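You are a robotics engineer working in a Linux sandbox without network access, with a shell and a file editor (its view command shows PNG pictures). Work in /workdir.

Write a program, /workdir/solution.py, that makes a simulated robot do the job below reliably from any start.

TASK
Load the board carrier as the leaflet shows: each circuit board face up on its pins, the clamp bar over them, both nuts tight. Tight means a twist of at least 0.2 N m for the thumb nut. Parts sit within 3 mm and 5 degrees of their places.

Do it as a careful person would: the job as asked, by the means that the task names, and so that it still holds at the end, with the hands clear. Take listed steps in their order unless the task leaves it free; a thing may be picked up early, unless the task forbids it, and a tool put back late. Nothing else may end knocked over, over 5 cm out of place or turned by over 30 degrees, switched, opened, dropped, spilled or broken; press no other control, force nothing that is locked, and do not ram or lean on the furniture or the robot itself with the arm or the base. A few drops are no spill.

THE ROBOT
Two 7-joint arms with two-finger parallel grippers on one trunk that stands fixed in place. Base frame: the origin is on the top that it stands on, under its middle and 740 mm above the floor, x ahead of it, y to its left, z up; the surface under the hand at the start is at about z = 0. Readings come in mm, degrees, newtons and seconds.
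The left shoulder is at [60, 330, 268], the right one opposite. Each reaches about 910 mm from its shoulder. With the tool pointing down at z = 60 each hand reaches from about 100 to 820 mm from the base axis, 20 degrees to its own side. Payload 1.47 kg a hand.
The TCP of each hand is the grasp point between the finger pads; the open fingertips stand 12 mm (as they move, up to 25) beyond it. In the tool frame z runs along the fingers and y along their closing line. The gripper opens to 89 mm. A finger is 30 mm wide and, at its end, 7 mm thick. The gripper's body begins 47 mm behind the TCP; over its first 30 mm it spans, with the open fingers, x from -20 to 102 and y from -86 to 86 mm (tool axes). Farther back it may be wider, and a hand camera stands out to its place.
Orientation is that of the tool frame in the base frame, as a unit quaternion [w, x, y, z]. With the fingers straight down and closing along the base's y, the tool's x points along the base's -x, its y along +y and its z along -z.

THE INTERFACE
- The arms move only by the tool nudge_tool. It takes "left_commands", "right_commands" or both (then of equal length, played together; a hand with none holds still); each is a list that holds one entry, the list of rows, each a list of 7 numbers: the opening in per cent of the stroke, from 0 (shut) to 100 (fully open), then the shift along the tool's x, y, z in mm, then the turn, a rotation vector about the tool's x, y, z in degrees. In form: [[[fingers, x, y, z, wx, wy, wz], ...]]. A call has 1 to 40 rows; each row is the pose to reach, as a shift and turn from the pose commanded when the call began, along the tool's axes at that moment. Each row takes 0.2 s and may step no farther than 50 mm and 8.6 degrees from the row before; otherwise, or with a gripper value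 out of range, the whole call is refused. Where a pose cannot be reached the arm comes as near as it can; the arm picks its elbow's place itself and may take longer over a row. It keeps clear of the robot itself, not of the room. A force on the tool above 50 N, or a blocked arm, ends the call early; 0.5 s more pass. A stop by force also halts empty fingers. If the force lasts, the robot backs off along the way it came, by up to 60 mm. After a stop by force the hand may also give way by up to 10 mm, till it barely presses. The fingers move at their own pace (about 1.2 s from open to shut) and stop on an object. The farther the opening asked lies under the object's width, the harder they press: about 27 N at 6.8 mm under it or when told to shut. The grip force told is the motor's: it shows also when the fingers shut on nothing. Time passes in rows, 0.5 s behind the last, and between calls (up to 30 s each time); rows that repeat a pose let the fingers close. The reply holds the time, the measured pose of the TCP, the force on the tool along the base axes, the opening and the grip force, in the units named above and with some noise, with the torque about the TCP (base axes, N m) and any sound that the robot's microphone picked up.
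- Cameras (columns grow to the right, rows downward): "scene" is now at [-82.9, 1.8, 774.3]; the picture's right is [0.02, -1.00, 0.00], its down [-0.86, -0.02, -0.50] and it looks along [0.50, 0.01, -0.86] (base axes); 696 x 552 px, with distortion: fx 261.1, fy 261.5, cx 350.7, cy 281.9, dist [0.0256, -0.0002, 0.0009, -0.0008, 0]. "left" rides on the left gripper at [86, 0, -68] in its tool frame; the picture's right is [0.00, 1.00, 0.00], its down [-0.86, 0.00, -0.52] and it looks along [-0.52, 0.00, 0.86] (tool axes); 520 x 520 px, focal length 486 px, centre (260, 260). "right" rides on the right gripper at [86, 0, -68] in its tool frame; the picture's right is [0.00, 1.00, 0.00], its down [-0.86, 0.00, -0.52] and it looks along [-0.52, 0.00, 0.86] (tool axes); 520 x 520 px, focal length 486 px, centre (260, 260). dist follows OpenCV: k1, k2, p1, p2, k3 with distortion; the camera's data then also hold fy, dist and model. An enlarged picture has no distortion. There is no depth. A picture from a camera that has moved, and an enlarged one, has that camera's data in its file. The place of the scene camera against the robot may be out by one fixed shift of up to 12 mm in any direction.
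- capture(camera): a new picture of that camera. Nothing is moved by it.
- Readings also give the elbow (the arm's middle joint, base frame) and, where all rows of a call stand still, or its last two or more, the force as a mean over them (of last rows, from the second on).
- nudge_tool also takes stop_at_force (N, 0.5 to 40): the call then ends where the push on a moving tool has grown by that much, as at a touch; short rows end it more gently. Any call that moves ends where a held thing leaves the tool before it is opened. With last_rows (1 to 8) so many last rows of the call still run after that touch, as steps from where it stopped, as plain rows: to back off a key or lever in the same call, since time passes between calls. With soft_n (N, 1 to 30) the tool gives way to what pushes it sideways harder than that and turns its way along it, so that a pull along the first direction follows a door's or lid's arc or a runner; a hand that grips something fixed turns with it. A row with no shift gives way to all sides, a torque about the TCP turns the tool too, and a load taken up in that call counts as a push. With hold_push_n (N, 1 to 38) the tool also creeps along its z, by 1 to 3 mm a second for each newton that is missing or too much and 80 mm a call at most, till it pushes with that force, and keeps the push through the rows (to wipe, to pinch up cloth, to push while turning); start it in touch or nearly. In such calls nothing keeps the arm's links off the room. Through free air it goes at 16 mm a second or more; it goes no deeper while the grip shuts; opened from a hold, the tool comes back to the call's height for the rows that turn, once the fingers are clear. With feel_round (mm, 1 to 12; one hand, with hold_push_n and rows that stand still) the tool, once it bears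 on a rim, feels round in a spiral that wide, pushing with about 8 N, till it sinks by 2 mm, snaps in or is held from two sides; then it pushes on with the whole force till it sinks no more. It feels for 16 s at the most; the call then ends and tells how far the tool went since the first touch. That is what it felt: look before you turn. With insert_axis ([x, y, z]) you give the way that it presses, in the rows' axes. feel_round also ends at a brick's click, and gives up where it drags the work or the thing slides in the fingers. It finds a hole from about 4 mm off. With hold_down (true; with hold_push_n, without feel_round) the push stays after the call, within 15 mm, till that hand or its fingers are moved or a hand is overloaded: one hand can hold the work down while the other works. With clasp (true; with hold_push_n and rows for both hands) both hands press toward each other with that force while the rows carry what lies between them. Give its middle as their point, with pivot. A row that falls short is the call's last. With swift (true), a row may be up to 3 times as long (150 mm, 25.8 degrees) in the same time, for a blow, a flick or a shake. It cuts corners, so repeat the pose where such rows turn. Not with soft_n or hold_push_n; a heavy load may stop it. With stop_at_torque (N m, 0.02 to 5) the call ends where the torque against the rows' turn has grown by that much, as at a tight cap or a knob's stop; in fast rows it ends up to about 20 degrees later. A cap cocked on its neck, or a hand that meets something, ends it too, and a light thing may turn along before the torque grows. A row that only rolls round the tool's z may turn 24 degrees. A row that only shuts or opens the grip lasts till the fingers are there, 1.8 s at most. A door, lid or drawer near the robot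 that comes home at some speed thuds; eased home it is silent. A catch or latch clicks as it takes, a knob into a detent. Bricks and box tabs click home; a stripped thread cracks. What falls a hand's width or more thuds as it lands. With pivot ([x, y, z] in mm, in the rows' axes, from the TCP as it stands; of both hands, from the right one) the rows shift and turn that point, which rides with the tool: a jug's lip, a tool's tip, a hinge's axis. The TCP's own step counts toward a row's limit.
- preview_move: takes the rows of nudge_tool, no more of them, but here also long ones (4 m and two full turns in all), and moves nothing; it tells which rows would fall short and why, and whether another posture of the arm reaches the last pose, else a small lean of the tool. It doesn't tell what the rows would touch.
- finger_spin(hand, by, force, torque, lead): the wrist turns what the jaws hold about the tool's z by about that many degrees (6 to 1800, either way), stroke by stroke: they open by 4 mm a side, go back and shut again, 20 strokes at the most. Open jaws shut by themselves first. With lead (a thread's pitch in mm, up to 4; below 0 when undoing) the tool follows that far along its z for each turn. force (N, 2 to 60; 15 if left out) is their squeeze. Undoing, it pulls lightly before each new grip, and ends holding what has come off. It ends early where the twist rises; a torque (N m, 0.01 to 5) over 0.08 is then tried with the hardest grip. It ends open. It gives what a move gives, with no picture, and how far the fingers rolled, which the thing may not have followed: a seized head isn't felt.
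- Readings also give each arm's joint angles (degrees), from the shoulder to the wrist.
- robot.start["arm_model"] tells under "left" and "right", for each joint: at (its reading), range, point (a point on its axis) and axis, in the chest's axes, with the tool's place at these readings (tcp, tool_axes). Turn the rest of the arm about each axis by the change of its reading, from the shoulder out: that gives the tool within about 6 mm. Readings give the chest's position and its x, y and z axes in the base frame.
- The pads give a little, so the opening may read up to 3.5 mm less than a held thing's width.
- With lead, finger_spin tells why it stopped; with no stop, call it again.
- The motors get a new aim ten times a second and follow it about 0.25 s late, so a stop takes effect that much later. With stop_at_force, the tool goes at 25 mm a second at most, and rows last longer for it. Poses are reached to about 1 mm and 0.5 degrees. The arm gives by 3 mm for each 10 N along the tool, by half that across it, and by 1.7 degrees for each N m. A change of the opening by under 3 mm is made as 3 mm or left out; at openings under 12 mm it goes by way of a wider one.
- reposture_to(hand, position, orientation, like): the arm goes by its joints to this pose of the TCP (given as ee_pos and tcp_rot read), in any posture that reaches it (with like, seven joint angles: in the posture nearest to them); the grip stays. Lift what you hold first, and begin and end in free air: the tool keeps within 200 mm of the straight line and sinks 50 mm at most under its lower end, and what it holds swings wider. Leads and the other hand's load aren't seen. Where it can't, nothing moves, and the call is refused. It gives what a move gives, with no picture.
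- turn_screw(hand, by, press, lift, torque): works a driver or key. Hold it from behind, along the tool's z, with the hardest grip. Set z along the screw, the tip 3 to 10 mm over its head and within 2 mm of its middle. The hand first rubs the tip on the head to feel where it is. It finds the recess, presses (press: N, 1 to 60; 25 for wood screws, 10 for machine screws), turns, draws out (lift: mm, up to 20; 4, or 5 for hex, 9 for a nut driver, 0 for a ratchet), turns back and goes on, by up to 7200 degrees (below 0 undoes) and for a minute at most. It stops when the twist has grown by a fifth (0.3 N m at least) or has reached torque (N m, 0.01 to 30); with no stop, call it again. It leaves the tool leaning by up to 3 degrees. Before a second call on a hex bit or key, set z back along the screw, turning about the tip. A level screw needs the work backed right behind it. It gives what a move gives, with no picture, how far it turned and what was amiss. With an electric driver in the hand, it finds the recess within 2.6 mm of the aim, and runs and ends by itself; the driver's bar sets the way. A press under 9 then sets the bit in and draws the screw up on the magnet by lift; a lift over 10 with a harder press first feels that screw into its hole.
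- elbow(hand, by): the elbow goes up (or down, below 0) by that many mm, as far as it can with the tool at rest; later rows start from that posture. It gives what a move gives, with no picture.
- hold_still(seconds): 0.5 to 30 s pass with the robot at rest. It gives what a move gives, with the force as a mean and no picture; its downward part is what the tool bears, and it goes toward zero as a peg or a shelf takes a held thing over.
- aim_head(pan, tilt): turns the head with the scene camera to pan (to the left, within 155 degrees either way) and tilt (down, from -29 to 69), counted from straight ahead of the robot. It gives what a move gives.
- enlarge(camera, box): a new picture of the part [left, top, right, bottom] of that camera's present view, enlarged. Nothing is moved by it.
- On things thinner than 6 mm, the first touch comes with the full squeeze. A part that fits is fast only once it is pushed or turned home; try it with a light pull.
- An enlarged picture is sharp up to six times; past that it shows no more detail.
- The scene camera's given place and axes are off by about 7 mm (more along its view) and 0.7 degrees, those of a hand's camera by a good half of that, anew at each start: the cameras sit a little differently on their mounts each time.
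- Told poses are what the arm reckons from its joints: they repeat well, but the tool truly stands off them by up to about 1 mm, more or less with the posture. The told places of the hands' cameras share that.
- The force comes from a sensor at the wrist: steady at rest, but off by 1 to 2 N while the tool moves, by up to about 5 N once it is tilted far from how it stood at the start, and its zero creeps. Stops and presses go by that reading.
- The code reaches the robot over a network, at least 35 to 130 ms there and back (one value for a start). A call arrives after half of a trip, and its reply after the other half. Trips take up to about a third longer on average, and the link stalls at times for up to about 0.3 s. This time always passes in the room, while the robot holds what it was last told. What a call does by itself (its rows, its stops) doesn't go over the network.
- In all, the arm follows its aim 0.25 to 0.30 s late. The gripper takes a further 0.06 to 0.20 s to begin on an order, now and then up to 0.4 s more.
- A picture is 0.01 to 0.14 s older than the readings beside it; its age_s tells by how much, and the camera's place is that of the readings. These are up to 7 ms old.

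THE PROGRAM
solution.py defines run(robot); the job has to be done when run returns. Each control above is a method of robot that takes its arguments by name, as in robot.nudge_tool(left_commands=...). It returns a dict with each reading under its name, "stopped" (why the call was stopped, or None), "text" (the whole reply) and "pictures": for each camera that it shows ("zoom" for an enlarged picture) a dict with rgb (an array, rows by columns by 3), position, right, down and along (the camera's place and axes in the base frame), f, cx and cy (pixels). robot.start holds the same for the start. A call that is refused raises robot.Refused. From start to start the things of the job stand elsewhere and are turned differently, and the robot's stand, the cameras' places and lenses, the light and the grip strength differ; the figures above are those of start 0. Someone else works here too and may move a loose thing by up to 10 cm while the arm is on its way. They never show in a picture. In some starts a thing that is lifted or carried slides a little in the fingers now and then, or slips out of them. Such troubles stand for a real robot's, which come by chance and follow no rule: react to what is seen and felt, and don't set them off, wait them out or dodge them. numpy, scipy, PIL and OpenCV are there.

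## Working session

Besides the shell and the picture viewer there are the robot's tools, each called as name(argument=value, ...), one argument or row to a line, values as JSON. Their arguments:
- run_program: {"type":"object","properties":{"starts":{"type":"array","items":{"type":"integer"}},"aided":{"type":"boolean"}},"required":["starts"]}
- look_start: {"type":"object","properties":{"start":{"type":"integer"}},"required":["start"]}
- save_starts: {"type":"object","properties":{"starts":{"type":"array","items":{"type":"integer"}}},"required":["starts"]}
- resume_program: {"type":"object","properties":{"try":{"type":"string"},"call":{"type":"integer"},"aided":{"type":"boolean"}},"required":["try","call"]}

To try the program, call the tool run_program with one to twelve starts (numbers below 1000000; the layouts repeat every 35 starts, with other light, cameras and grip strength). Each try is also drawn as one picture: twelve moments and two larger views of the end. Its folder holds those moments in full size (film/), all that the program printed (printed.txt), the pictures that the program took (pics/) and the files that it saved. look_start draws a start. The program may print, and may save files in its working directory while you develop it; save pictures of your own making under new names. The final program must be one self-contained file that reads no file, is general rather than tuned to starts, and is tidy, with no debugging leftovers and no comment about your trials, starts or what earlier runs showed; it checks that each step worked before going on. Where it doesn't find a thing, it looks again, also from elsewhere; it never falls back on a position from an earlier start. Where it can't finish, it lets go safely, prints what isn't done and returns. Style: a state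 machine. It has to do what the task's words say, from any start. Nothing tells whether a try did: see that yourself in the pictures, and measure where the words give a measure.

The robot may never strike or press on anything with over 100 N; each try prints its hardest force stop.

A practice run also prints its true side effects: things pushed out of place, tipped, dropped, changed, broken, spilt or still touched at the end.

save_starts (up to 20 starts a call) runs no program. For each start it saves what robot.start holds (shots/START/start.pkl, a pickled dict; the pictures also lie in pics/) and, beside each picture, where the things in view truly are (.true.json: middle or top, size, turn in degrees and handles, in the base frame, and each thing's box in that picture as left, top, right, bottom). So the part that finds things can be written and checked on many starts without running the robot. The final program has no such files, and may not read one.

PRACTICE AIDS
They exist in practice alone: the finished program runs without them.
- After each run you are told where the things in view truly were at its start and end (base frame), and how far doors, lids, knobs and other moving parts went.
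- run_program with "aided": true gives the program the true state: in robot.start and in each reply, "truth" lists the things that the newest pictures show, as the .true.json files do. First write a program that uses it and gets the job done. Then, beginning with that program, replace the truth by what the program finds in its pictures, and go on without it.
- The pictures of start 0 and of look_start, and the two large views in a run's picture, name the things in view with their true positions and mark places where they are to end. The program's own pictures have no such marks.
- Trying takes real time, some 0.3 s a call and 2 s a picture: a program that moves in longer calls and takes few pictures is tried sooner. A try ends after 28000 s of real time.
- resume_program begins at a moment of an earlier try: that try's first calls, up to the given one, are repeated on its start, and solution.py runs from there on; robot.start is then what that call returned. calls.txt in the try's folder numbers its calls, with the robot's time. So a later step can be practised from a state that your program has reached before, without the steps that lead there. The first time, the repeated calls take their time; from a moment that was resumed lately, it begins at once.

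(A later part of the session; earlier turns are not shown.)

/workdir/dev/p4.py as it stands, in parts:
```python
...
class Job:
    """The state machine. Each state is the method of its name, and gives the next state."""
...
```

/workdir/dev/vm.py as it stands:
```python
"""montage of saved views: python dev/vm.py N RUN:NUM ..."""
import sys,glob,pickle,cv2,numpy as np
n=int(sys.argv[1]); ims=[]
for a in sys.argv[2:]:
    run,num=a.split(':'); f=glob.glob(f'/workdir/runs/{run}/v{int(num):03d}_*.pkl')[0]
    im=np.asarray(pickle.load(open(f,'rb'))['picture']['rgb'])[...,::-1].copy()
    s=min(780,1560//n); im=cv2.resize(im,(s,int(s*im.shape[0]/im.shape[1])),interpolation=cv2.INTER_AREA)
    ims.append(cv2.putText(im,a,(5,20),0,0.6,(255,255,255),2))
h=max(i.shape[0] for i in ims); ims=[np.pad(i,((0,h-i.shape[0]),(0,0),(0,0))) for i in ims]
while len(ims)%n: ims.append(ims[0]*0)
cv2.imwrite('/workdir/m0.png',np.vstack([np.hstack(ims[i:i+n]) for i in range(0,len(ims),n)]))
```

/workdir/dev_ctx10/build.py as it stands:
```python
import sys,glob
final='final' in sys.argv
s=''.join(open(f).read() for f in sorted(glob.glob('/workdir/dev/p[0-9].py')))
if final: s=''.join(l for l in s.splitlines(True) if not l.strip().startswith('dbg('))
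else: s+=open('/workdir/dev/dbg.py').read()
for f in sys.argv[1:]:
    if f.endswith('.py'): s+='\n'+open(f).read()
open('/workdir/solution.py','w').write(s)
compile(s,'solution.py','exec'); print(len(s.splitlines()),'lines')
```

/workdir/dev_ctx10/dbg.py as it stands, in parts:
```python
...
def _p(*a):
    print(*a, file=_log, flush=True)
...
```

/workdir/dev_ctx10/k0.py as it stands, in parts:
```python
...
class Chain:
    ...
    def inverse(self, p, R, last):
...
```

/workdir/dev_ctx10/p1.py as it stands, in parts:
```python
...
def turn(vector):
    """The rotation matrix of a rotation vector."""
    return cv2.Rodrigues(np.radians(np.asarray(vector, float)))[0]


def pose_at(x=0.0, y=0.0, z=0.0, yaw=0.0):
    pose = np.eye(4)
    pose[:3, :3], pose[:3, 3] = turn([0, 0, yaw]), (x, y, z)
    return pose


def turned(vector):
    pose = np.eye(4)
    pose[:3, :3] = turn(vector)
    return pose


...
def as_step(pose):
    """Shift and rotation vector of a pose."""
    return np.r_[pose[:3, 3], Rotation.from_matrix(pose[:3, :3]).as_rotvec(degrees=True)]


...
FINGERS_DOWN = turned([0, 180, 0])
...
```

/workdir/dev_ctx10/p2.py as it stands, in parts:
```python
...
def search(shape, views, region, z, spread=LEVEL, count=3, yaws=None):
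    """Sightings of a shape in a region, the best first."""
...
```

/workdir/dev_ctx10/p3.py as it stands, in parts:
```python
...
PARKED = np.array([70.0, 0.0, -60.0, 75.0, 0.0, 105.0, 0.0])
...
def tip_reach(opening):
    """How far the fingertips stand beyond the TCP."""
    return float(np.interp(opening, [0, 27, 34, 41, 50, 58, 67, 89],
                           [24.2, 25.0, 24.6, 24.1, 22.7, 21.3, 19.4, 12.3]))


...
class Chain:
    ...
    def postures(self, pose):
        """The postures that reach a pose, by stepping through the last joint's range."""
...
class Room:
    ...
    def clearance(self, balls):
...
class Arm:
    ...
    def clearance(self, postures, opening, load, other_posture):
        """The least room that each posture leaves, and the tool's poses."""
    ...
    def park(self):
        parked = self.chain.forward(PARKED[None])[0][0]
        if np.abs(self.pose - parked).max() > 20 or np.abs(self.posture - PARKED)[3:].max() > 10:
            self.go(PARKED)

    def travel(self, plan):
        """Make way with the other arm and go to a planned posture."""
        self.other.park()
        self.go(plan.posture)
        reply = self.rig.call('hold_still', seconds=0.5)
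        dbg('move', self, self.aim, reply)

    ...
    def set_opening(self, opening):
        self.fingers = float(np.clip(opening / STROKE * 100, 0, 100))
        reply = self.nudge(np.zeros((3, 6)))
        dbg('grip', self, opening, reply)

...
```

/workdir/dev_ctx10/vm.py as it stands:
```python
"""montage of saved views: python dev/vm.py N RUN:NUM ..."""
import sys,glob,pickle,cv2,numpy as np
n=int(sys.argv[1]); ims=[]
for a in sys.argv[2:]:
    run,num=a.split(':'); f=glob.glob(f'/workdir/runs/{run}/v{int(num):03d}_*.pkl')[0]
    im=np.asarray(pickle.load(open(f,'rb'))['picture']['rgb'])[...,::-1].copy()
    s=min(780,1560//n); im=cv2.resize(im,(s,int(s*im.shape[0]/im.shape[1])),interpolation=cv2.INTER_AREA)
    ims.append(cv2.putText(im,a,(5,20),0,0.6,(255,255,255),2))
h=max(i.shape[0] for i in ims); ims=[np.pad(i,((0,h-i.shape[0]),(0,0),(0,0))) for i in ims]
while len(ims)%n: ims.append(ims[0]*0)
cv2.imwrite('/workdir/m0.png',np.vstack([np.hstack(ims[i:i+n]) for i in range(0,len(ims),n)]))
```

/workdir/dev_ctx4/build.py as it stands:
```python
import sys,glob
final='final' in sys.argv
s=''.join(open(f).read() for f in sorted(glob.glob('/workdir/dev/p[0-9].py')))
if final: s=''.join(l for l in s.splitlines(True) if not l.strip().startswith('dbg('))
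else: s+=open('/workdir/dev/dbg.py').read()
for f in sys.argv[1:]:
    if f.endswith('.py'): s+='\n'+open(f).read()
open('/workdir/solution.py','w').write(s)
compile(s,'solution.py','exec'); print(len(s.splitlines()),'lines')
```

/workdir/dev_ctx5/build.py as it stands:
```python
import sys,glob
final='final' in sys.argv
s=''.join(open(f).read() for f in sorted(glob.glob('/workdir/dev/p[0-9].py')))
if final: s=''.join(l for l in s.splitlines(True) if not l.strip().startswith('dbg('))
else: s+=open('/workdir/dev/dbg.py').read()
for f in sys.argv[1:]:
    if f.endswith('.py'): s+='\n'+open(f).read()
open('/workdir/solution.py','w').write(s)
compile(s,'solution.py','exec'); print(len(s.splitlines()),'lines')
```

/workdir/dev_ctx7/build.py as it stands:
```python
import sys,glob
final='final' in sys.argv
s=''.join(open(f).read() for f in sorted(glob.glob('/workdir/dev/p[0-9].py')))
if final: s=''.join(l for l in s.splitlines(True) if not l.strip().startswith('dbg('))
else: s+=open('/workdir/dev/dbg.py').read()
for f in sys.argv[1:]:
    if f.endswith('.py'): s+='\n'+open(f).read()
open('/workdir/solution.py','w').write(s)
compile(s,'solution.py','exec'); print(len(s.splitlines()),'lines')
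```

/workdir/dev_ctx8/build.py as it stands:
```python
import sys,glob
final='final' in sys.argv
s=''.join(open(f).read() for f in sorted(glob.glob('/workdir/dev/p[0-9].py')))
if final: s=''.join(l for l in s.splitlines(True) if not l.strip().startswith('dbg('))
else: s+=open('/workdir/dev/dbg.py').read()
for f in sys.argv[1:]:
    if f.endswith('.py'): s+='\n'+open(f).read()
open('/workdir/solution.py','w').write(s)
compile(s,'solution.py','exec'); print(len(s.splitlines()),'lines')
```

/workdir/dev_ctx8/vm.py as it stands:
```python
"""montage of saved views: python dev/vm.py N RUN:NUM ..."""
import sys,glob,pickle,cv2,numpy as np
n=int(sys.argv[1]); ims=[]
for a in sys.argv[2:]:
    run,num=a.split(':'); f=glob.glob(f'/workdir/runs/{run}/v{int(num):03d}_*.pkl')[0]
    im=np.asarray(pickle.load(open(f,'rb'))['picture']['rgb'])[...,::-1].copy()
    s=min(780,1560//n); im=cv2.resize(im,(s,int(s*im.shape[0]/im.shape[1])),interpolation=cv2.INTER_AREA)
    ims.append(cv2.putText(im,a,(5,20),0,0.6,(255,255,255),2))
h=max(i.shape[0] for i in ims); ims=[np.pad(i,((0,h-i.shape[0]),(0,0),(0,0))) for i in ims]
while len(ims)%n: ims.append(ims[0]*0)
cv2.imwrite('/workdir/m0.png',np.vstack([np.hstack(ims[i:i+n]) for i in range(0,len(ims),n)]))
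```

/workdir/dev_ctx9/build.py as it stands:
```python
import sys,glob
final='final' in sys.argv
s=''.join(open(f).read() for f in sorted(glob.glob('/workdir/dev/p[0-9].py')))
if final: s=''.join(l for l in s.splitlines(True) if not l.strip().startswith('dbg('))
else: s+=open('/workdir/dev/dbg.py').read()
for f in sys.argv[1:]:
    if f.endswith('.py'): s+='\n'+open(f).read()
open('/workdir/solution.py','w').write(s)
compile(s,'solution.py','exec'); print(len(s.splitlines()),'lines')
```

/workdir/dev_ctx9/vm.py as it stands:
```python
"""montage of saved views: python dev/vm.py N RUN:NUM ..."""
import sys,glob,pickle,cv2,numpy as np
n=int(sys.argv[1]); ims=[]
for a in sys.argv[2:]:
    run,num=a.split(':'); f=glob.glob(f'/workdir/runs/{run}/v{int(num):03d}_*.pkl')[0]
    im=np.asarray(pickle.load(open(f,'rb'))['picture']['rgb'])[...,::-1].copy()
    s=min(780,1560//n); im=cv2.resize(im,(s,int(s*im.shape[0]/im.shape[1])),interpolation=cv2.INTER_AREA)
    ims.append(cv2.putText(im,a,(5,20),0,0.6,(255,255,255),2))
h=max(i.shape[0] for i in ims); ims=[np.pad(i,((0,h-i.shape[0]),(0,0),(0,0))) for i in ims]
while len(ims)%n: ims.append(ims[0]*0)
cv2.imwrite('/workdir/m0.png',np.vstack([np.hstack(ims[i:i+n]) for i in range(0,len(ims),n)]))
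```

```bash
cd /workdir; grep -n "^STATE\|^[a-z]*:\|cands\|found" runs/043_start288/log.txt | awk '/pad 4/{f=1} /pad 5/{f=0} f' | cut -c1-240 | head -130
```

```text
165:STATE APPROACH square board on pad 4 t=176 call 110
172:   cands v032_right [('square', 311, 317, 17, 0, 1.0, 1.0), ('square', 314, 317, 17, 0, 0.46, 0.46)]
174:STATE GRASP square board on pad 4 t=187 call 116
182:STATE CARRY square board on pad 4 t=196 call 122
185:carry: the right arm was stopped: stopped (right hand): the held thing left the tool; the commanded pose is now the measured one
186:STATE RECOVER square board on pad 4 t=198 call 123
189:STATE SURVEY square board on pad 4 t=201 call 125
192:STATE LOCATE square board on pad 4 t=203 call 130
193:   found [('bar', 432, 63, 91, 1.0), ('lar', 219, 312, 93, 1.0), ('nar', 205, -298, 87, 1.0), ('nut', 429, -186, 0, 1.0), ('nut', 495, 300, 0, 1.0), ('sma', 301, -303, 87, 1.0), ('sma', 305, -227, 87, 0.8), ('squ', 305, -219, 87, 1.0)]
194:STATE CHOOSE square board on pad 4 t=203 call 130
195:STATE HUNT square board on pad 4 t=203 call 130
199:   cands v038_left [('square', 235, 71, 18, 11, 0.38, 0.35), ('square', 269, 146, 31, 10, 0.35, 0.35), ('square', 235, 71, 18, 12, 0.37, 0.34), ('square', 265, 139, 10, 0, 0.46, 0.34)]
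203:   cands v039_left [('square', 278, 141, 35, 7, 0.44, 0.44), ('square', 243, 4, 19, 7, 0.38, 0.34), ('square', 242, 4, 18, 7, 0.38, 0.34), ('square', 217, 5, 11, 2, 0.41, 0.29)]
207:   cands v040_left [('square', 341, 101, 24, 24, 0.96, 0.86), ('square', 341, 107, 22, 34, 0.48, 0.42), ('square', 266, 143, 11, 4, 0.49, 0.36), ('square', 266, 144, 9, 5, 0.49, 0.33)]
209:STATE APPROACH square board on pad 4 t=235 call 142
214:   cands v041_left [('square', 360, 86, 32, 5, 0.26, 0.16), ('square', 363, 82, 11, 2, 0.26, 0.03), ('square', 365, 84, 6, 10, 0.25, -0.0), ('square_overturned', 345, 89, -12, 33, 0.76, 0.25)]
215:approach: the square board on pad 4 isn't where it was
216:STATE RECOVER square board on pad 4 t=242 call 146
218:STATE SURVEY square board on pad 4 t=243 call 147
221:STATE LOCATE square board on pad 4 t=246 call 152
222:   found [('bar', 432, 63, 91, 1.0), ('lar', 219, 312, 93, 1.0), ('nar', 205, -298, 87, 1.0), ('nut', 429, -186, 0, 1.0), ('nut', 495, 300, 0, 1.0), ('sma', 301, -303, 87, 1.0), ('squ', 305, -219, 87, 1.0)]
223:STATE CHOOSE square board on pad 4 t=246 call 152
224:STATE HUNT square board on pad 4 t=246 call 152
228:   cands v046_right [('square', 397, 2, 15, 13, 0.28, 0.28), ('square', 235, 73, 32, 26, 0.26, 0.26), ('square', 265, 138, 11, 13, 0.4, 0.25), ('square', 265, 138, 11, 13, 0.4, 0.25)]
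232:   cands v047_right [('square', 300, -68, 23, 16, 0.56, 0.55), ('square', 318, -64, 33, 13, 0.52, 0.52), ('square', 226, -151, 2, 5, 0.34, 0.34), ('square', 245, -206, 27, 9, 0.36, 0.32)]
237:   cands v048_left [('square', 267, 141, 12, 6, 0.47, 0.36), ('square', 267, 141, 12, 6, 0.47, 0.35), ('square', 267, 141, 11, 6, 0.47, 0.35), ('square', 228, 2, 36, 19, 0.34, 0.34)]
241:   cands v049_left [('square', 314, 319, 23, 15, 0.44, 0.44), ('square', 316, 318, 6, 15, 0.52, 0.42), ('square', 311, 320, 33, 23, 0.42, 0.35), ('square', 301, 406, 11, 28, 0.29, 0.25)]
246:   cands v050_left [('square', 469, 86, 12, 6, 0.28, 0.23), ('square', 458, 116, 15, 7, 0.22, 0.22), ('square', 458, 50, 22, 7, 0.21, 0.15), ('square', 459, 121, 7, 9, 0.22, 0.15)]
252:   cands v051_right [('square', 299, -75, 35, 14, 0.46, 0.46), ('square', 241, -62, 10, 9, 0.51, 0.39), ('square', 305, -61, 19, 1, 0.39, 0.37), ('square', 302, -81, 23, 5, 0.35, 0.35)]
257:   cands v052_left [('square', 214, 395, 18, 14, 0.29, 0.29), ('square', 215, 395, 24, 16, 0.28, 0.28), ('square', 146, 339, 15, 8, 0.27, 0.23), ('square', 241, 330, 33, 14, 0.34, 0.19)]
263:   cands v053_right [('square', 468, 19, 18, 7, 0.33, 0.29), ('square', 469, 40, 12, 6, 0.33, 0.28), ('square', 469, -10, 19, 9, 0.32, 0.28), ('square', 469, -10, 22, 6, 0.31, 0.23)]
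268:   cands v054_left [('square', 641, 230, 13, 12, 0.19, 0.16), ('square', 501, 214, 0, 2, 0.1, 0.05), ('square', 628, 231, 17, 0, 0.12, -0.03), ('square', 604, 234, 23, 3, 0.17, -0.04)]
273:   cands v055_right [('square', 306, -151, 0, 26, 0.27, 0.18), ('square', 307, -151, -1, 24, 0.26, 0.17), ('square', 341, -150, -13, 24, 0.35, 0.11), ('square', 314, -193, 36, 10, 0.19, 0.02)]
277:   cands v056_right [('square', 220, -215, 21, 14, 0.4, 0.4), ('square', 220, -216, 17, 13, 0.39, 0.39), ('square', 223, -212, 37, 20, 0.41, 0.29)]
282:   cands v057_left [('square', 311, 406, 13, 32, 0.44, 0.41), ('square', 314, 406, 19, 25, 0.35, 0.35), ('square', 319, 395, 30, 15, 0.19, 0.12), ('square', 317, 361, 38, 2, 0.25, 0.01)]
287:   cands v058_right [('square', 715, -380, 4, 14, 0.27, 0.27), ('square', 715, -326, 2, 12, 0.26, 0.25), ('square', 718, -294, 2, 18, 0.25, 0.22), ('square', 703, -291, 16, 20, 0.25, 0.22)]
292:   cands v059_left [('square', 212, 405, 20, 14, 0.28, 0.28), ('square', 213, 394, 26, 21, 0.25, 0.23), ('square', 205, 405, 0, 4, 0.28, 0.11), ('square', 152, 363, 29, 2, 0.16, -0.12)]
296:   cands v060_left [('square', 528, 608, 1, 1, 0.16, 0.16), ('square', 565, 608, 2, 7, 0.16, 0.16), ('square', 437, 609, 2, 7, 0.15, 0.15), ('square', 444, 595, 17, 5, 0.15, 0.02)]
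301:   cands v061_right [('square', 321, -331, 14, 8, 0.33, 0.28), ('square', 316, -336, 26, 3, 0.34, 0.25), ('square', 286, -373, 4, 10, 0.24, 0.24), ('square', 285, -372, 19, 22, 0.16, 0.12)]
305:   cands v062_right [('square', 114, -348, 7, 13, 0.21, 0.21), ('square', 152, -330, 19, 10, 0.18, 0.17), ('square', 62, -355, 4, 14, 0.14, 0.13), ('square', 130, -328, -1, 8, 0.15, 0.12)]
309:   cands v063_right [('square', 703, -558, 2, 0, 0.2, 0.2), ('square', 704, -530, -4, 5, 0.21, 0.16), ('square', 584, -559, 2, 0, 0.12, 0.12), ('square', 698, -535, 14, 1, 0.2, 0.09)]
310:hunt: the square board on pad 4 isn't seen anywhere
311:STATE RECOVER square board on pad 4 t=418 call 237
312:STATE SURVEY square board on pad 4 t=418 call 237
315:STATE LOCATE square board on pad 4 t=422 call 242
316:   found [('bar', 432, 63, 91, 1.0), ('lar', 219, 312, 93, 1.0), ('nar', 205, -298, 87, 1.0), ('nut', 429, -186, 0, 1.0), ('nut', 495, 300, 0, 1.0), ('sma', 301, -303, 87, 1.0), ('squ', 305, -219, 87, 1.0)]
317:STATE CHOOSE square board on pad 4 t=422 call 242
318:STATE HUNT square board on pad 4 t=422 call 242
322:   cands v068_left [('square', 266, 140, 14, 1, 0.46, 0.38), ('square', 264, 132, 32, 8, 0.35, 0.35), ('square', 382, -4, 31, 34, 0.27, 0.23), ('square', 235, 65, 39, 31, 0.23, 0.23)]
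326:   cands v069_left [('square', 264, 141, 15, 2, 0.55, 0.48), ('square', 271, 148, 33, 8, 0.45, 0.45), ('square', 271, 148, 31, 7, 0.45, 0.45), ('square', 260, 76, 28, 15, 0.36, 0.36)]
330:   cands v070_left [('square', 280, 136, 39, 8, 0.41, 0.35), ('square', 280, 136, 39, 8, 0.41, 0.35), ('square', 240, 4, 17, 8, 0.36, 0.26), ('square', 281, 6, 39, 6, 0.32, 0.25)]
334:   cands v071_left [('square', 266, 132, 35, 12, 0.52, 0.52), ('square', 266, 142, 11, 2, 0.53, 0.41), ('square', 266, 142, 11, 2, 0.53, 0.4), ('square', 392, 18, 20, 35, 0.27, 0.27)]
338:   cands v072_left [('square', 229, 10, 23, 3, 0.42, 0.42), ('square', 236, 72, 21, 13, 0.38, 0.38), ('square', 236, 72, 22, 13, 0.38, 0.38), ('square', 231, 21, 26, 21, 0.34, 0.33)]
343:   cands v073_right [('square', 302, -70, 15, 10, 0.5, 0.42), ('square', 302, -70, 15, 10, 0.51, 0.41), ('square', 252, -11, 32, 8, 0.4, 0.4), ('square', 324, -84, 43, 1, 0.47, 0.35)]
348:   cands v074_left [('square', 303, 313, 28, 16, 0.51, 0.45), ('square', 302, 312, 29, 16, 0.51, 0.44), ('square', 300, 387, 29, 11, 0.35, 0.28), ('square', 300, 386, 30, 11, 0.35, 0.27)]
353:   cands v075_left [('square', 459, 66, 13, 8, 0.23, 0.23), ('square', 469, 111, 10, 6, 0.27, 0.22), ('square', 458, 102, 16, 7, 0.22, 0.22), ('square', 459, 63, 18, 5, 0.21, 0.21)]
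358:   cands v076_right [('square', 303, -68, 12, 3, 0.54, 0.43), ('square', 303, -68, 12, 3, 0.54, 0.42), ('square', 250, -11, 34, 6, 0.38, 0.38), ('square', 242, -75, 27, 7, 0.3, 0.3)]
364:   cands v077_left [('square', 317, 315, 18, 16, 0.39, 0.34), ('square', 209, 399, 4, 10, 0.37, 0.27), ('square', 209, 379, 26, 15, 0.28, 0.25), ('square', 310, 323, 4, 10, 0.37, 0.21)]
370:   cands v078_right [('square', 469, 4, 19, 7, 0.33, 0.29), ('square', 468, 41, 13, 14, 0.31, 0.27), ('square', 468, 32, 16, 7, 0.3, 0.26), ('square', 470, -70, 26, 9, 0.35, 0.21)]
375:   cands v079_left [('square', 463, 190, 16, 13, 0.27, 0.27), ('square', 455, 180, 5, 11, 0.28, 0.19), ('square', 499, 303, 14, 3, 0.15, 0.11), ('square', 486, 304, 2, 14, 0.19, 0.04)]
380:   cands v080_right [('square', 226, -217, 14, 1, 0.36, 0.34), ('square', 340, -151, 3, 17, 0.29, 0.25), ('square', 225, -226, 33, 8, 0.37, 0.23), ('square', 227, -209, -1, 8, 0.36, 0.14)]
385:   cands v081_left [('square', 306, 408, 3, 24, 0.31, 0.19), ('square', 324, 401, 26, 5, 0.25, 0.18), ('square', 325, 393, 17, 5, 0.13, 0.13), ('square', 300, 409, -6, 25, 0.36, 0.12)]
390:   cands v082_right [('square', 216, -219, 20, 1, 0.49, 0.49), ('square', 212, -211, 2, 12, 0.52, 0.35), ('square', 219, -224, 30, 6, 0.44, 0.33)]
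396:   cands v083_left [('square', 214, 397, 24, 18, 0.29, 0.29), ('square', 217, 409, 29, 20, 0.32, 0.27), ('square', 205, 403, 2, 7, 0.31, 0.19), ('square', 211, 421, 18, 14, 0.18, 0.18)]
402:   cands v084_right [('square', 714, -289, 0, 5, 0.2, 0.17), ('square', 713, -316, 1, 2, 0.15, 0.15), ('square', 702, -297, 16, 13, 0.17, 0.1), ('square', 718, -388, 16, 3, 0.1, -0.03)]
407:   cands v085_left [('square', 547, 608, 1, 1, 0.18, 0.18), ('square', 584, 608, 1, 1, 0.16, 0.16), ('square', 713, 433, 2, 0, 0.1, 0.1), ('square', 550, 594, 17, 1, 0.19, 0.04)]
412:   cands v086_right [('square', 305, -318, 17, 14, 0.39, 0.28), ('square', 304, -341, 29, 8, 0.34, 0.21), ('square', 306, -366, 4, 13, 0.2, 0.2), ('square', 294, -372, 18, 19, 0.19, 0.13)]
416:   cands v087_right [('square', 103, -362, 3, 6, 0.26, 0.26), ('square', 150, -331, 13, 9, 0.21, 0.21), ('square', 132, -328, 3, 7, 0.18, 0.18), ('square', 117, -367, 20, 17, 0.26, 0.15)]
420:   cands v088_right [('square', 710, -520, 8, 11, 0.28, 0.28), ('square', 707, -522, 17, 4, 0.25, 0.11), ('square', 698, -562, 16, 0, 0.2, -0.01), ('square', 703, -525, 29, 2, 0.22, -0.07)]
421:hunt: the square board on pad 4 isn't seen anywhere
422:STATE RECOVER square board on pad 4 t=612 call 344
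423:STATE SURVEY square board on pad 4 t=612 call 344
426:STATE LOCATE square board on pad 4 t=615 call 349
427:   found [('bar', 432, 63, 91, 1.0), ('lar', 219, 312, 93, 1.0), ('nar', 205, -298, 87, 1.0), ('nut', 429, -186, 0, 1.0), ('nut', 495, 300, 0, 1.0), ('sma', 301, -303, 87, 1.0), ('squ', 305, -219, 87, 1.0)]
428:STATE CHOOSE square board on pad 4 t=615 call 349
429:STATE HUNT square board on pad 4 t=615 call 349
433:   cands v093_left [('square', 341, 102, 25, 24, 0.98, 0.88), ('square', 341, 102, 25, 24, 0.98, 0.88), ('square', 341, 103, 24, 27, 0.93, 0.85), ('square', 270, 124, 36, 3, 0.48, 0.45)]
435:STATE APPROACH square board on pad 4 t=631 call 353
440:   cands v094_left [('square', 361, 84, 26, 17, 0.25, 0.15), ('square', 362, 83, 12, 4, 0.24, 0.03), ('square', 342, 102, -13, 47, 0.44, -0.13), ('square_overturned', 342, 91, -16, 31, 0.73, 0.19)]
441:approach: the square board on pad 4 isn't where it was
442:STATE RECOVER square board on pad 4 t=638 call 357
444:STATE SURVEY square board on pad 4 t=639 call 358
447:STATE LOCATE square board on pad 4 t=642 call 363
448:   found [('bar', 432, 63, 91, 1.0), ('lar', 219, 312, 93, 1.0), ('nar', 205, -298, 87, 1.0), ('nut', 429, -186, 0, 1.0), ('nut', 495, 300, 0, 1.0), ('sma', 301, -303, 87, 1.0), ('sma', 305, -227, 87, 0.8), ('squ', 305, -219, 87, 1.0)]
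449:STATE CHOOSE square board on pad 4 t=642 call 363
450:STATE HUNT square board on pad 4 t=642 call 363
454:   cands v099_left [('square', 260, 138, 28, 5, 0.33, 0.33), ('square', 262, 137, 29, 14, 0.32, 0.32), ('square', 243, 5, 30, 17, 0.31, 0.31), ('square', 247, 2, 18, 12, 0.3, 0.24)]
458:   cands v100_left [('square', 280, 157, 45, 5, 0.44, 0.44), ('square', 280, 157, 44, 5, 0.43, 0.43), ('square', 266, 143, 20, 3, 0.44, 0.42), ('square', 253, 7, 21, 11, 0.41, 0.41)]
462:   cands v101_left [('square', 280, 133, 40, 9, 0.41, 0.33), ('square', 467, 192, 13, 8, 0.31, 0.29), ('square', 467, 192, 12, 6, 0.3, 0.28), ('square', 404, 21, 19, 39, 0.27, 0.27)]
466:   cands v102_left [('square', 204, 9, 34, 30, 0.49, 0.48), ('square', 207, 8, 29, 27, 0.49, 0.48), ('square', 202, 10, 36, 31, 0.49, 0.48), ('square', 260, 138, 16, 9, 0.42, 0.36)]
471:   cands v103_right [('square', 316, -59, 38, 13, 0.56, 0.53), ('square', 318, -56, 41, 8, 0.49, 0.41), ('square', 274, -129, 26, 24, 0.37, 0.37), ('square', 258, -2, 14, 4, 0.44, 0.33)]
476:   cands v104_left [('square', 322, 315, 21, 10, 0.44, 0.44), ('square', 323, 315, 22, 10, 0.43, 0.42), ('square', 317, 394, 18, 10, 0.41, 0.41), ('square', 314, 318, 15, 8, 0.41, 0.41)]
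480:   cands v105_left [('square', 469, 110, 10, 7, 0.32, 0.27), ('square', 458, 152, 8, 8, 0.23, 0.22), ('square', 458, 122, 16, 7, 0.21, 0.21), ('square', 469, 88, 15, 7, 0.25, 0.21)]
485:   cands v106_right [('square', 241, -70, 21, 14, 0.42, 0.42), ('square', 241, -70, 22, 14, 0.42, 0.42), ('square', 241, -76, 11, 11, 0.48, 0.38), ('square', 227, 6, 27, 12, 0.33, 0.33)]
490:   cands v107_left [('square', 307, 314, 18, 6, 0.45, 0.44), ('square', 213, 385, 20, 16, 0.41, 0.41), ('square', 211, 392, 11, 12, 0.43, 0.41), ('square', 316, 311, 25, 7, 0.49, 0.39)]
494:   cands v108_left [('square', 472, -2, 18, 15, 0.36, 0.28), ('square', 472, -27, 22, 6, 0.37, 0.25), ('square', 472, -27, 23, 4, 0.37, 0.21), ('square', 462, 0, 18, 6, 0.21, 0.21)]
501:   cands v109_left [('square', 464, 155, 8, 18, 0.34, 0.34), ('square', 466, 192, 15, 16, 0.29, 0.29), ('square', 458, 180, 0, 15, 0.3, 0.22), ('square', 476, 156, 28, 13, 0.32, 0.1)]
506:   cands v110_right [('square', 228, -215, 14, 5, 0.44, 0.44), ('square', 228, -213, 12, 2, 0.44, 0.4), ('square', 317, -302, 15, 19, 0.43, 0.35), ('square', 303, -229, 2, 2, 0.6, 0.34)]
511:   cands v111_left [('square', 301, 396, 21, 20, 0.21, 0.2), ('square', 318, 410, -4, 33, 0.4, 0.18), ('square', 300, 395, 32, 26, 0.2, 0.15)]
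516:   cands v112_right [('square', 205, -211, 24, 10, 0.43, 0.42), ('square', 201, -215, 13, 5, 0.4, 0.38), ('square', 228, -217, 10, 4, 0.38, 0.32), ('square', 207, -206, 37, 14, 0.42, 0.29)]
521:   cands v113_left [('square', 210, 394, 19, 18, 0.3, 0.3), ('square', 207, 419, 9, 14, 0.16, 0.16), ('square', 205, 404, 2, 18, 0.29, 0.15), ('square', 212, 393, 37, 16, 0.17, 0.02)]
527:   cands v114_right [('square', 534, -205, 17, 37, 0.29, 0.25), ('square', 472, -168, 2, 0, 0.14, 0.14), ('square', 538, -192, -2, 36, 0.29, 0.13), ('square', 467, -188, 37, 3, 0.19, 0.0)]
532:   cands v115_left [('square', 564, 608, 1, 1, 0.21, 0.21), ('square', 713, 475, 2, 0, 0.12, 0.12), ('square', 567, 595, 17, 1, 0.19, 0.04), ('square', 605, 595, 17, 1, 0.16, 0.01)]
537:   cands v116_right [('square', 309, -319, 19, 6, 0.61, 0.53), ('square', 223, -318, 18, 12, 0.58, 0.52), ('square', 314, -326, 26, 7, 0.61, 0.5), ('square', 230, -327, 27, 14, 0.54, 0.47)]
541:   cands v117_right [('square', 291, -318, 19, 5, 0.62, 0.54), ('square', 190, -312, 19, 8, 0.62, 0.53), ('square', 184, -324, 29, 6, 0.69, 0.52), ('square', 272, -321, 32, 7, 0.63, 0.46)]
545:   cands v118_right [('square', 703, -533, 1, 16, 0.29, 0.26), ('square', 709, -410, 8, 13, 0.13, 0.13), ('square', 693, -510, 29, 20, 0.29, 0.11), ('square', 706, -391, 18, 10, 0.14, 0.04)]
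546:hunt: the square board on pad 4 isn't seen anywhere
547:STATE RECOVER square board on pad 4 t=817 call 458
548:STATE SURVEY square board on pad 4 t=817 call 458
551:STATE LOCATE square board on pad 4 t=821 call 463
552:   found [('bar', 432, 63, 91, 1.0), ('lar', 219, 312, 93, 1.0), ('nar', 205, -298, 87, 1.0), ('nut', 429, -186, 0, 1.0), ('nut', 495, 300, 0, 1.0), ('sma', 301, -303, 87, 1.0), ('squ', 305, -219, 87, 1.0)]
553:STATE CHOOSE square board on pad 4 t=821 call 463
554:STATE HUNT square board on pad 4 t=821 call 463
558:   cands v123_left [('square', 275, 144, 32, 6, 0.43, 0.43), ('square', 275, 144, 32, 6, 0.43, 0.43), ('square', 229, 7, 20, 4, 0.42, 0.41), ('square', 227, 7, 19, 4, 0.42, 0.39)]
562:   cands v124_left [('square', 340, 100, 26, 24, 0.96, 0.87), ('square', 340, 100, 26, 24, 0.96, 0.87), ('square', 267, 131, 28, 1, 0.41, 0.41), ('square', 267, 126, 36, 4, 0.41, 0.37)]
564:STATE APPROACH square board on pad 4 t=843 call 471
572:   cands v125_right [('square', 342, 107, 23, 66, 0.64, 0.58), ('square', 339, 107, 5, 47, 0.65, 0.37), ('square_overturned', 341, 94, 27, 30, 0.77, 0.66), ('square_overturned', 341, 94, 29, 31, 0.77, 0.66)]
573:approach: the square board on pad 4 isn't where it was
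574:STATE RECOVER square board on pad 4 t=855 call 478
576:STATE SURVEY square board on pad 4 t=857 call 479
580:STATE LOCATE square board on pad 4 t=861 call 485
581:   found [('bar', 432, 63, 91, 1.0), ('lar', 219, 312, 93, 1.0), ('nar', 205, -298, 87, 1.0), ('nut', 429, -186, 0, 1.0), ('nut', 495, 300, 0, 1.0), ('sma', 301, -303, 87, 1.0), ('squ', 305, -219, 87, 1.0)]
582:STATE CHOOSE square board on pad 4 t=861 call 485
583:STATE HUNT square board on pad 4 t=861 call 485
587:   cands v130_left [('square', 262, 140, 34, 11, 0.34, 0.34), ('square', 264, 141, 22, 5, 0.33, 0.33), ('square', 226, 10, 28, 6, 0.27, 0.24), ('square', 226, 6, 20, 3, 0.28, 0.23)]
591:   cands v131_left [('square', 279, 146, 32, 12, 0.49, 0.49), ('square', 235, 12, 27, 4, 0.44, 0.44), ('square', 256, 140, 10, 2, 0.49, 0.37), ('square', 257, 140, 11, 2, 0.48, 0.37)]
595:   cands v132_left [('square', 266, 142, 9, 6, 0.48, 0.33), ('square', 266, 142, 9, 6, 0.48, 0.33), ('square', 267, 143, 9, 6, 0.48, 0.32), ('square', 229, 3, 31, 20, 0.29, 0.28)]
600:   cands v133_right [('square', 298, -72, 36, 13, 0.35, 0.35), ('square', 251, -146, 19, 21, 0.29, 0.29), ('square', 307, -69, 9, 18, 0.46, 0.29), ('square', 306, -73, 10, 12, 0.43, 0.27)]
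605:   cands v134_left [('square', 290, 176, 48, 2, 0.58, 0.54), ('square', 322, 321, 20, 10, 0.43, 0.43), ('square', 285, 171, 41, 8, 0.39, 0.39), ('square', 326, 323, 27, 8, 0.41, 0.35)]
609:   cands v135_left [('square', 468, 111, 17, 9, 0.39, 0.32), ('square', 468, 156, 11, 8, 0.35, 0.31), ('square', 469, 97, 15, 7, 0.34, 0.3), ('square', 457, 147, 18, 11, 0.29, 0.26)]
```

```bash
cd /workdir; python dev/vm.py 3 043_start288:38 043_start288:39 043_start288:40 043_start288:41 043_start288:94 043_start288:125; grep -n "^STATE\|^[a-z]*:\|pick\|fit square" runs/043_start288/log.txt | awk '/t=861/{f=1} /pad 5/{f=0} f' | cut -c1-200 | head -50
```

```text
580:STATE LOCATE square board on pad 4 t=861 call 485
582:STATE CHOOSE square board on pad 4 t=861 call 485
583:STATE HUNT square board on pad 4 t=861 call 485
676:hunt: the square board on pad 4 isn't seen anywhere
677:STATE RECOVER square board on pad 4 t=1034 call 577
678:STATE SURVEY square board on pad 4 t=1034 call 577
681:STATE LOCATE square board on pad 4 t=1038 call 582
683:STATE CHOOSE square board on pad 4 t=1038 call 582
684:STATE HUNT square board on pad 4 t=1038 call 582
697:   fit square v155_left [339.79 100.88  25.08] yaw -93.94 tilt 25.40 score 0.87 seen 1.00
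698:STATE APPROACH square board on pad 4 t=1068 call 594
699:   pick [(12.2, 'left', (180, -15, 8), 10.8), (12.3, 'left', (180, -28, -8), 10.8), (12.7, 'left', (0, 28, 8), 10.8), (12.8, 'left', (0, 15, -8), 10.8)]
704:   fit square v156_left [340.48 102.87  22.1 ] yaw -93.86 tilt 26.19 score 0.71 seen 1.00
705:STATE APPROACH square board on pad 4 t=1074 call 598
706:   pick [(14.8, 'left', (180, -28, -8), 13.4), (15.4, 'left', (0, 28, 8), 13.4), (17.6, 'right', (180, -28, -8), 13.4), (18.7, 'left', (180, 15, 8), 7.5)]
711:   fit square v157_left [340.37 102.61  22.07] yaw -93.84 tilt 25.35 score 0.78 seen 1.00
712:STATE GRASP square board on pad 4 t=1078 call 602
720:STATE CARRY square board on pad 4 t=1088 call 608
723:STATE INSERT square board on pad 4 t=1091 call 610
732:STATE VERIFY square board on pad 4 t=1098 call 615
736:STATE CHOOSE square board on pad 4 t=1098 call 616
```

View /workdir/m0.png

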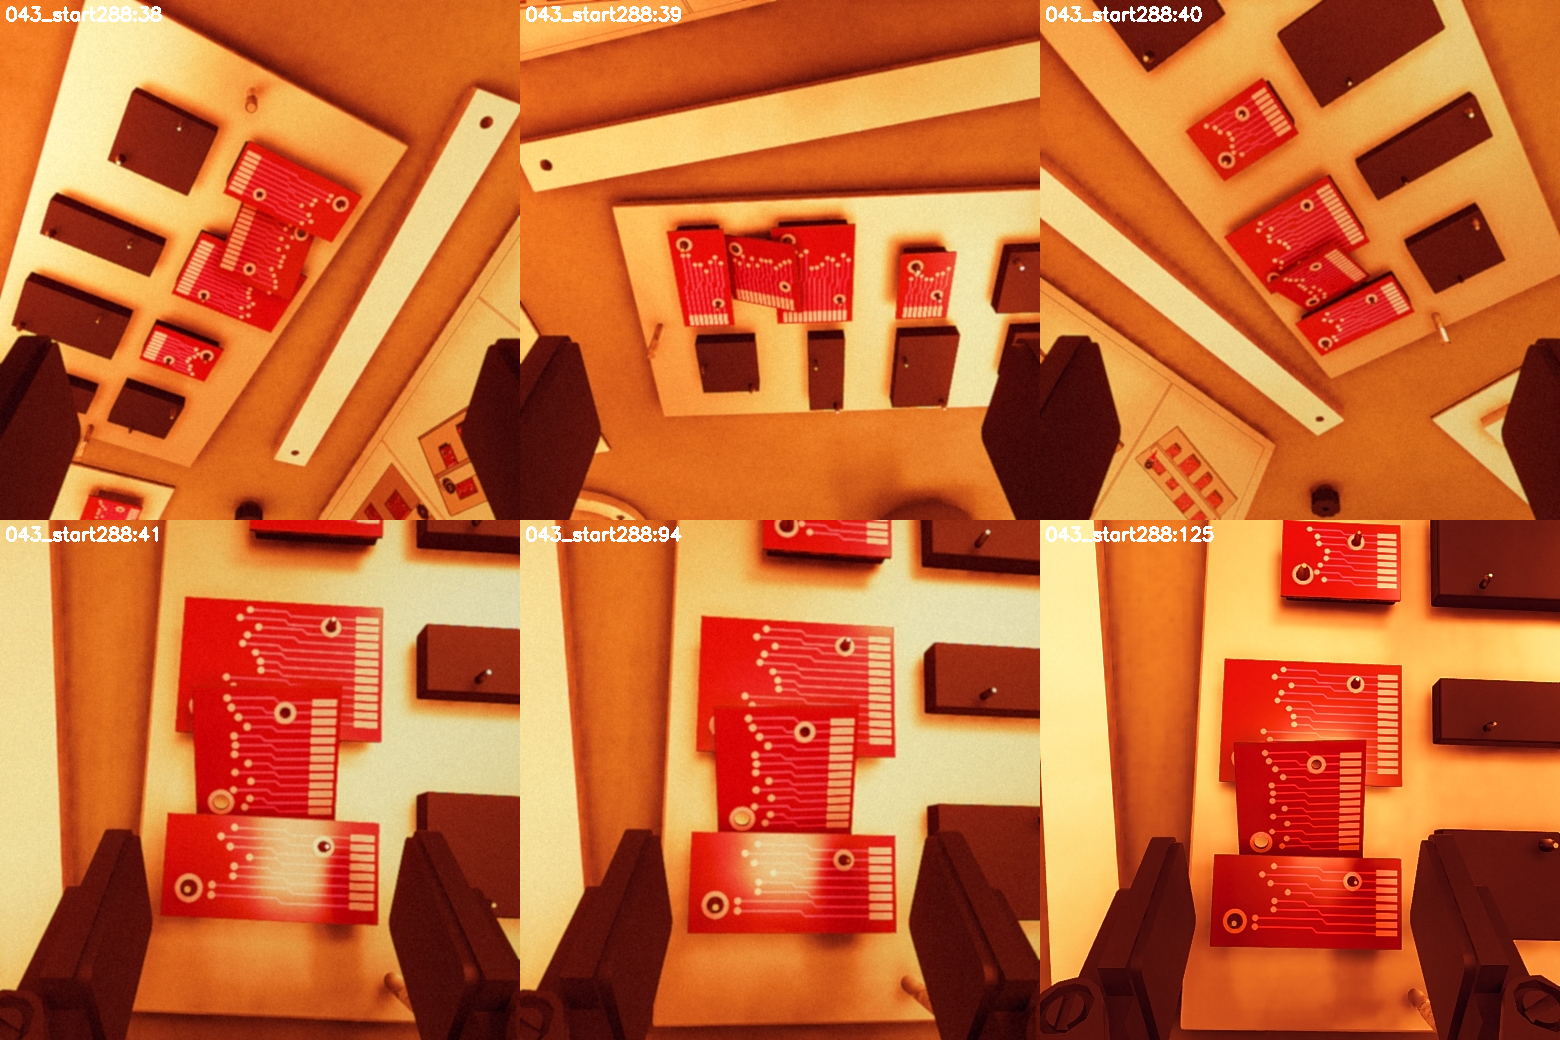

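```bash
cd /workdir; cat dev/resumes.py dev/x11.py dev/t_sight.py dev/t_reach.py; cut -c1-300 dev/_resume.py | tail -30; grep -rn "preview" dev/*.py | cut -c1-200 | head
```

```text
"""python dev/resumes.py RUN:CALL[:STATE] ... -> dev/_resume.py that picks the dump by the clock"""
import sys,base64,zlib
blobs=[]
for a in sys.argv[1:]:
    run,call,*st=a.split(':')
    blobs.append((base64.b64encode(zlib.compress(open(f'/workdir/runs/{run}/job{int(call):03d}.pkl','rb').read())).decode(),st[0] if st else None))
open('/workdir/dev/_resume.py','w').write(f'''
def restore(robot):
    import base64,zlib
    start=dict(robot.start)
    if 'left_ee_pos' not in start: start=dict(robot.hold_still(seconds=0.5))
    ds=[(_pickle.loads(zlib.decompress(base64.b64decode(b))),s) for b,s in {blobs!r}]
    d,forced=min(ds,key=lambda x:abs(x[0]['readings']['clock']-start['clock'])+sum(np.abs(np.subtract(x[0]['readings'][k],start[k])).sum() for k in ('left_ee_pos','right_ee_pos')))
    _p('RESUMED',d['readings']['clock'],start['clock'])
    def chain_init(self,model,chest): self.__dict__.update(model)
    Chain.__init__=chain_init
    start['arm_model']=d.pop('model'); start.setdefault('chest position',[0,0,268])
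    start.setdefault('pictures',{{}})
    class Wrap:
        Refused=robot.Refused
        def __getattr__(s,k): return getattr(robot,k)
    w=Wrap(); w.start=start
    job=Job(w)
    job.rig.room.__dict__.update(d.pop('room'))
    for s,m in d.pop('arms').items(): job.rig.arms[s].__dict__.update(m)
    for p,q in zip(job.parts,d.pop('parts')): p.__dict__.update(q)
    i=d.pop('part'); job.part=None if i is None else job.parts[i]
    a=d.pop('arm'); job.arm=a and job.rig.arms[a]
    d.pop('readings',None); state=d.pop('state'); job.__dict__.update(d)
    job.grip=job.grip and Grip(**job.grip)
    return job,State[forced or state]
def run(robot):
    job,state=restore(robot); job.run(state)
''')
# practice: stop once the present part is in place
_verify=Job.verify
def _v(self):
    _verify(self); return State.FINISH
Job.verify=_v
"""replay the looks that followed practice drops: python dev/t_sight.py FILTER RUN..."""
import sys,re; sys.path.insert(0,'/workdir/dev')
from off import *
def cases(run):
    truth={}; state=None
    for l in open(f'/workdir/runs/{run}/log.txt'):
        if l.startswith('DROPPED'): truth={}; 
        m=re.match(r'\s+TRUTH\s+(.*?) \[(.*?)\] (\S+) (\S+)',l)
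        if m: truth.setdefault('t',[]).append((m[1],np.array(eval(m[2])),float(m[3]),float(m[4])))
        if re.match(r'\s+grip ',l) and state and state[0]=='GRASP': truth={}
        m=re.match(r'STATE (\w+) (.*) t=\d+ call (\d+)',l)
        if m: state=(m[1],m[2],int(m[3]))
        m=re.match(r'\s+cands (\S+)',l)
        if m and truth and state[0] in('HUNT','APPROACH'): yield run,state,m[1],truth['t']
if __name__=='__main__':
  for run in sys.argv[2:]:
    last=None
    for run,state,v,T in cases(run):
        if not re.search(sys.argv[1],state[1]): continue
        job=restore(run,state[2]); view=loadview(f'/workdir/runs/{run}/{v}.pkl'); part=job.part
        others=[p for p in job.parts if p is not part and p.kind==part.kind]
        t=max(T,key=lambda t:min([np.linalg.norm(t[1][:2]-o.place[:2,3]) for o in others]+[999]))
        if not view.shows(t[1]): continue
        if state[0]=='APPROACH' and np.linalg.norm(t[1][:2]-part.place[:2,3])>30: continue
        key=(state[1],tuple(t[1])); n=n+1 if key==last else 0; last=key
        if n>int(os.environ.get("N",2)): continue
        t0=time.time()
        ok=job.sight(view,part.place if state[0]=='APPROACH' else pose_at(*(t[1]+(30,30,0))),25 if state[0]=='APPROACH' else 150)
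        mid=carry(part.place,(0,0,-part.shape.size[2]/2))
        print(run[4:],v,state[0][:4],part.kind,'true',t[1],int(t[2]),int(t[3]),'->',(part.form.replace(' ','_'),(mid-t[1]).round(),round(yaw_of(part.place)),round(tilt_of(part.place)),round(judge(part.shape,part.place,[view]).score,2)) if ok else 'NONE','%.0fs'%(time.time()-t0),flush=True)
import sys,re; sys.path.insert(0,'/workdir/dev')
from off import *
def first_reach(run):
    st=None; out=[]
    for l in open(f'/workdir/runs/{run}/log.txt'):
        m=re.match(r'STATE (\w+) (.*) t=\d+ call (\d+)',l)
        if m: st=int(m[3])
        if 'out of reach' in l: out.append(st)
    return out
if __name__=='__main__':
  for run in sys.argv[1:]:
    for call in first_reach(run)[:2]:
        job=restore(run,call); p=job.part
        print(run,call,p.form,'in carrier',as_step(inverse(job.carrier)@p.place))
        g=job.grips()
        try: r=job.plan_pick(); r=(r[0].side,r[1].way,r[1].width)
        except Setback as e: r=str(e)
        job.tried=[]
        print('   ',[(x.way,round(float(c),1)) for c,x in g[:4]],r,'out',job.way_out()@job.carrier[:3,:3])

def restore(robot):
    import base64,zlib
    start=dict(robot.start)
    if 'left_ee_pos' not in start: start=dict(robot.hold_still(seconds=0.5))
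    ds=[(_pickle.loads(zlib.decompress(base64.b64decode(b))),s) for b,s in [('eJzFWglYU8faDhCBooi7oKIRcQeasIVFmaNsCorighuLCQkkGJKQRQQV0MpWU9SaKlgRbevGVesGKtqcYP2xlkUFrbYKrigqElDxioj8c5YgIGDuo8+9R59zcr55Z+b9vnm/OTPnkET9YRODgh9rlRMUvcQsiUyqDFFOwO6oQlY0V6kYLGRJJKJYGlvEknBoIiFNzOLQGEoFdQVfyFEqDIlieC/lsm
    d,forced=min(ds,key=lambda x:abs(x[0]['readings']['clock']-start['clock'])+sum(np.abs(np.subtract(x[0]['readings'][k],start[k])).sum() for k in ('left_ee_pos','right_ee_pos')))
    _p('RESUMED',d['readings']['clock'],start['clock'])
    def chain_init(self,model,chest): self.__dict__.update(model)
    Chain.__init__=chain_init
    start['arm_model']=d.pop('model'); start.setdefault('chest position',[0,0,268])
    start.setdefault('pictures',{})
    class Wrap:
        Refused=robot.Refused
        def __getattr__(s,k): return getattr(robot,k)
    w=Wrap(); w.start=start
    job=Job(w)
    job.rig.room.__dict__.update(d.pop('room'))
    for s,m in d.pop('arms').items(): job.rig.arms[s].__dict__.update(m)
    for p,q in zip(job.parts,d.pop('parts')): p.__dict__.update(q)
    i=d.pop('part'); job.part=None if i is None else job.parts[i]
    a=d.pop('arm'); job.arm=a and job.rig.arms[a]
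    d.pop('readings',None); state=d.pop('state'); job.__dict__.update(d)
    job.grip=job.grip and Grip(**job.grip)
    return job,State[forced or state]
def run(robot):
    job,state=restore(robot); job.run(state)
dev/x3.py:19:        r=robot.preview_move(right_commands=[[[float(v) for v in row] for row in rows]])
dev/x4.py:4:        r=robot.preview_move(left_commands=[[[76,0,0,z,0,0,0] for z in range(3,70,3)]]); 
dev/x5.py:16:            r=robot.preview_move(**{arm.side+'_commands':[[list(map(float,x)) for x in rows]]})
dev/x5.py:35:    _p({k:v for k,v in robot.preview_move(left_commands=[[[50,0,0,300,0,0,0]]]).items() if k!='pictures'})
dev/x6.py:23:                        _p('    preview',robot.preview_move(left_commands=[[[60,0,0,z,0,0,0] for z in range(5,dz+65,5)]])['text'][:250])
```

```bash
cd /workdir; cat > dev/x12.py <<'E'
# practice: map how near the other arm's base a hand may come (previews only near the base)
def run(robot):
    import re
    job=Job(robot); rig=job.rig; rig.room.cabinet=640.0
    for arm in job.arms: arm.park()
    arm=rig.arms['right']; base=rig.arms['left'].base[:3,3]; first=True; out=[]
    for opening in (0,35,60):
      arm.set_opening(opening)
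      for yaw,lean in ((0,0),(180,0),(90,0),(180,-15),(180,-28),(180,-45),(0,15),(0,28),(0,45),(0,60)):
        if opening!=35 and (yaw,lean) not in ((180,0),(90,0),(180,-28),(0,45)): continue
        R=pose_at(yaw=yaw)@FINGERS_DOWN@turned([0,lean,0])
        def at(r,z,az=10):
            return pose_at(*(base[:2]+r*turn([0,0,az])[:2,0]),z)@R@pose_at(z=-tip_reach(opening))
        plan=arm.plan([at(190,110)],opening)
        if not plan: _p('no plan',yaw,lean); continue
        try: arm.travel(plan)
        except Setback as e: _p('setback',yaw,lean,e); continue
        for z,az in ((8,10),(20,10),(50,10),(90,10),(20,50),(20,-40)):
            rs=np.linspace(180,66,39)
            rows=[[arm.fingers,*map(float,as_step(inverse(arm.aim)@at(r,z,az)))] for r in rs]
            t=robot.preview_move(right_commands=[[rows[0]]+rows])['text']
            if first: _p(t); first=False
            m=re.search(r'rows? (\d+)',t); k=int(m[1]) if m else None
            r=None if k is None else rs[max(k-3,0)]
            room=None
            if r:
                q=arm.chain.postures(at(r,z,az))
                if len(q):
                    q=q[np.abs(q-arm.posture).sum(1).argmin()]; room=arm.clearance(q,opening,arm.load,PARKED)[0]
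            _p('LIMIT o',opening,'yaw',yaw,'lean',lean,'z',z,'az',az,'last ok r',r,'my room',room,'|',t[:170].replace('\n',' '))
E
python dev/build.py dev/x12.py
```

```text
1960 lines
```

run_program(
  starts=[32],
  aided=true,
)

```text
start 32: the program ran to its end; ended at 13 s after 5 calls; force stops 0; side effects: none; picture: runs/044_start32/film.png
truly, at the start (base frame, mm): board carrier middle [216.0, 25.0, 20.0], turned -110.0 degrees; narrow circuit board middle [367.0, 357.0, 16.0], turned -87.0 degrees; large circuit board middle [321.0, -248.0, 16.0], turned -114.0 degrees; small circuit board middle [271.0, 351.0, 16.0], turned -87.0 degrees; square circuit board middle [372.0, 273.0, 16.0], turned -87.0 degrees; square circuit board middle [408.0, -287.0, 16.0], turned 66.0 degrees; narrow circuit board middle [287.0, -325.0, 16.0], turned 66.0 degrees; large circuit board middle [276.0, 268.0, 16.0], turned 93.0 degrees; small circuit board middle [374.0, -363.0, 16.0], turned 66.0 degrees; clamp bar middle [501.0, -41.0, 6.0], turned 89.0 degrees; thumb nut middle [157.0, 350.0, 9.0], turned 0.0 degrees; thumb nut middle [393.0, -62.0, 9.0], turned 14.0 degrees; board rest middle [322.0, 312.0, 8.0], turned -87.0 degrees; board rest middle [347.0, -306.0, 8.0], turned -114.0 degrees; leaflet middle [645.0, -29.0, 133.0], turned -89.0 degrees
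truly, at the end (base frame, mm): board carrier middle [216.0, 25.0, 20.0], turned -110.0 degrees; narrow circuit board middle [367.0, 357.0, 16.0], turned -87.0 degrees; large circuit board middle [321.0, -248.0, 16.0], turned -114.0 degrees; small circuit board middle [271.0, 351.0, 16.0], turned -87.0 degrees; square circuit board middle [372.0, 273.0, 16.0], turned -87.0 degrees; square circuit board middle [408.0, -287.0, 16.0], turned 66.0 degrees; narrow circuit board middle [287.0, -325.0, 16.0], turned 66.0 degrees; large circuit board middle [276.0, 268.0, 16.0], turned 93.0 degrees; small circuit board middle [374.0, -363.0, 16.0], turned 66.0 degrees; clamp bar middle [501.0, -41.0, 6.0], turned 89.0 degrees; thumb nut middle [157.0, 350.0, 9.0], turned 0.0 degrees; thumb nut middle [393.0, -62.0, 9.0], turned 14.0 degrees
```

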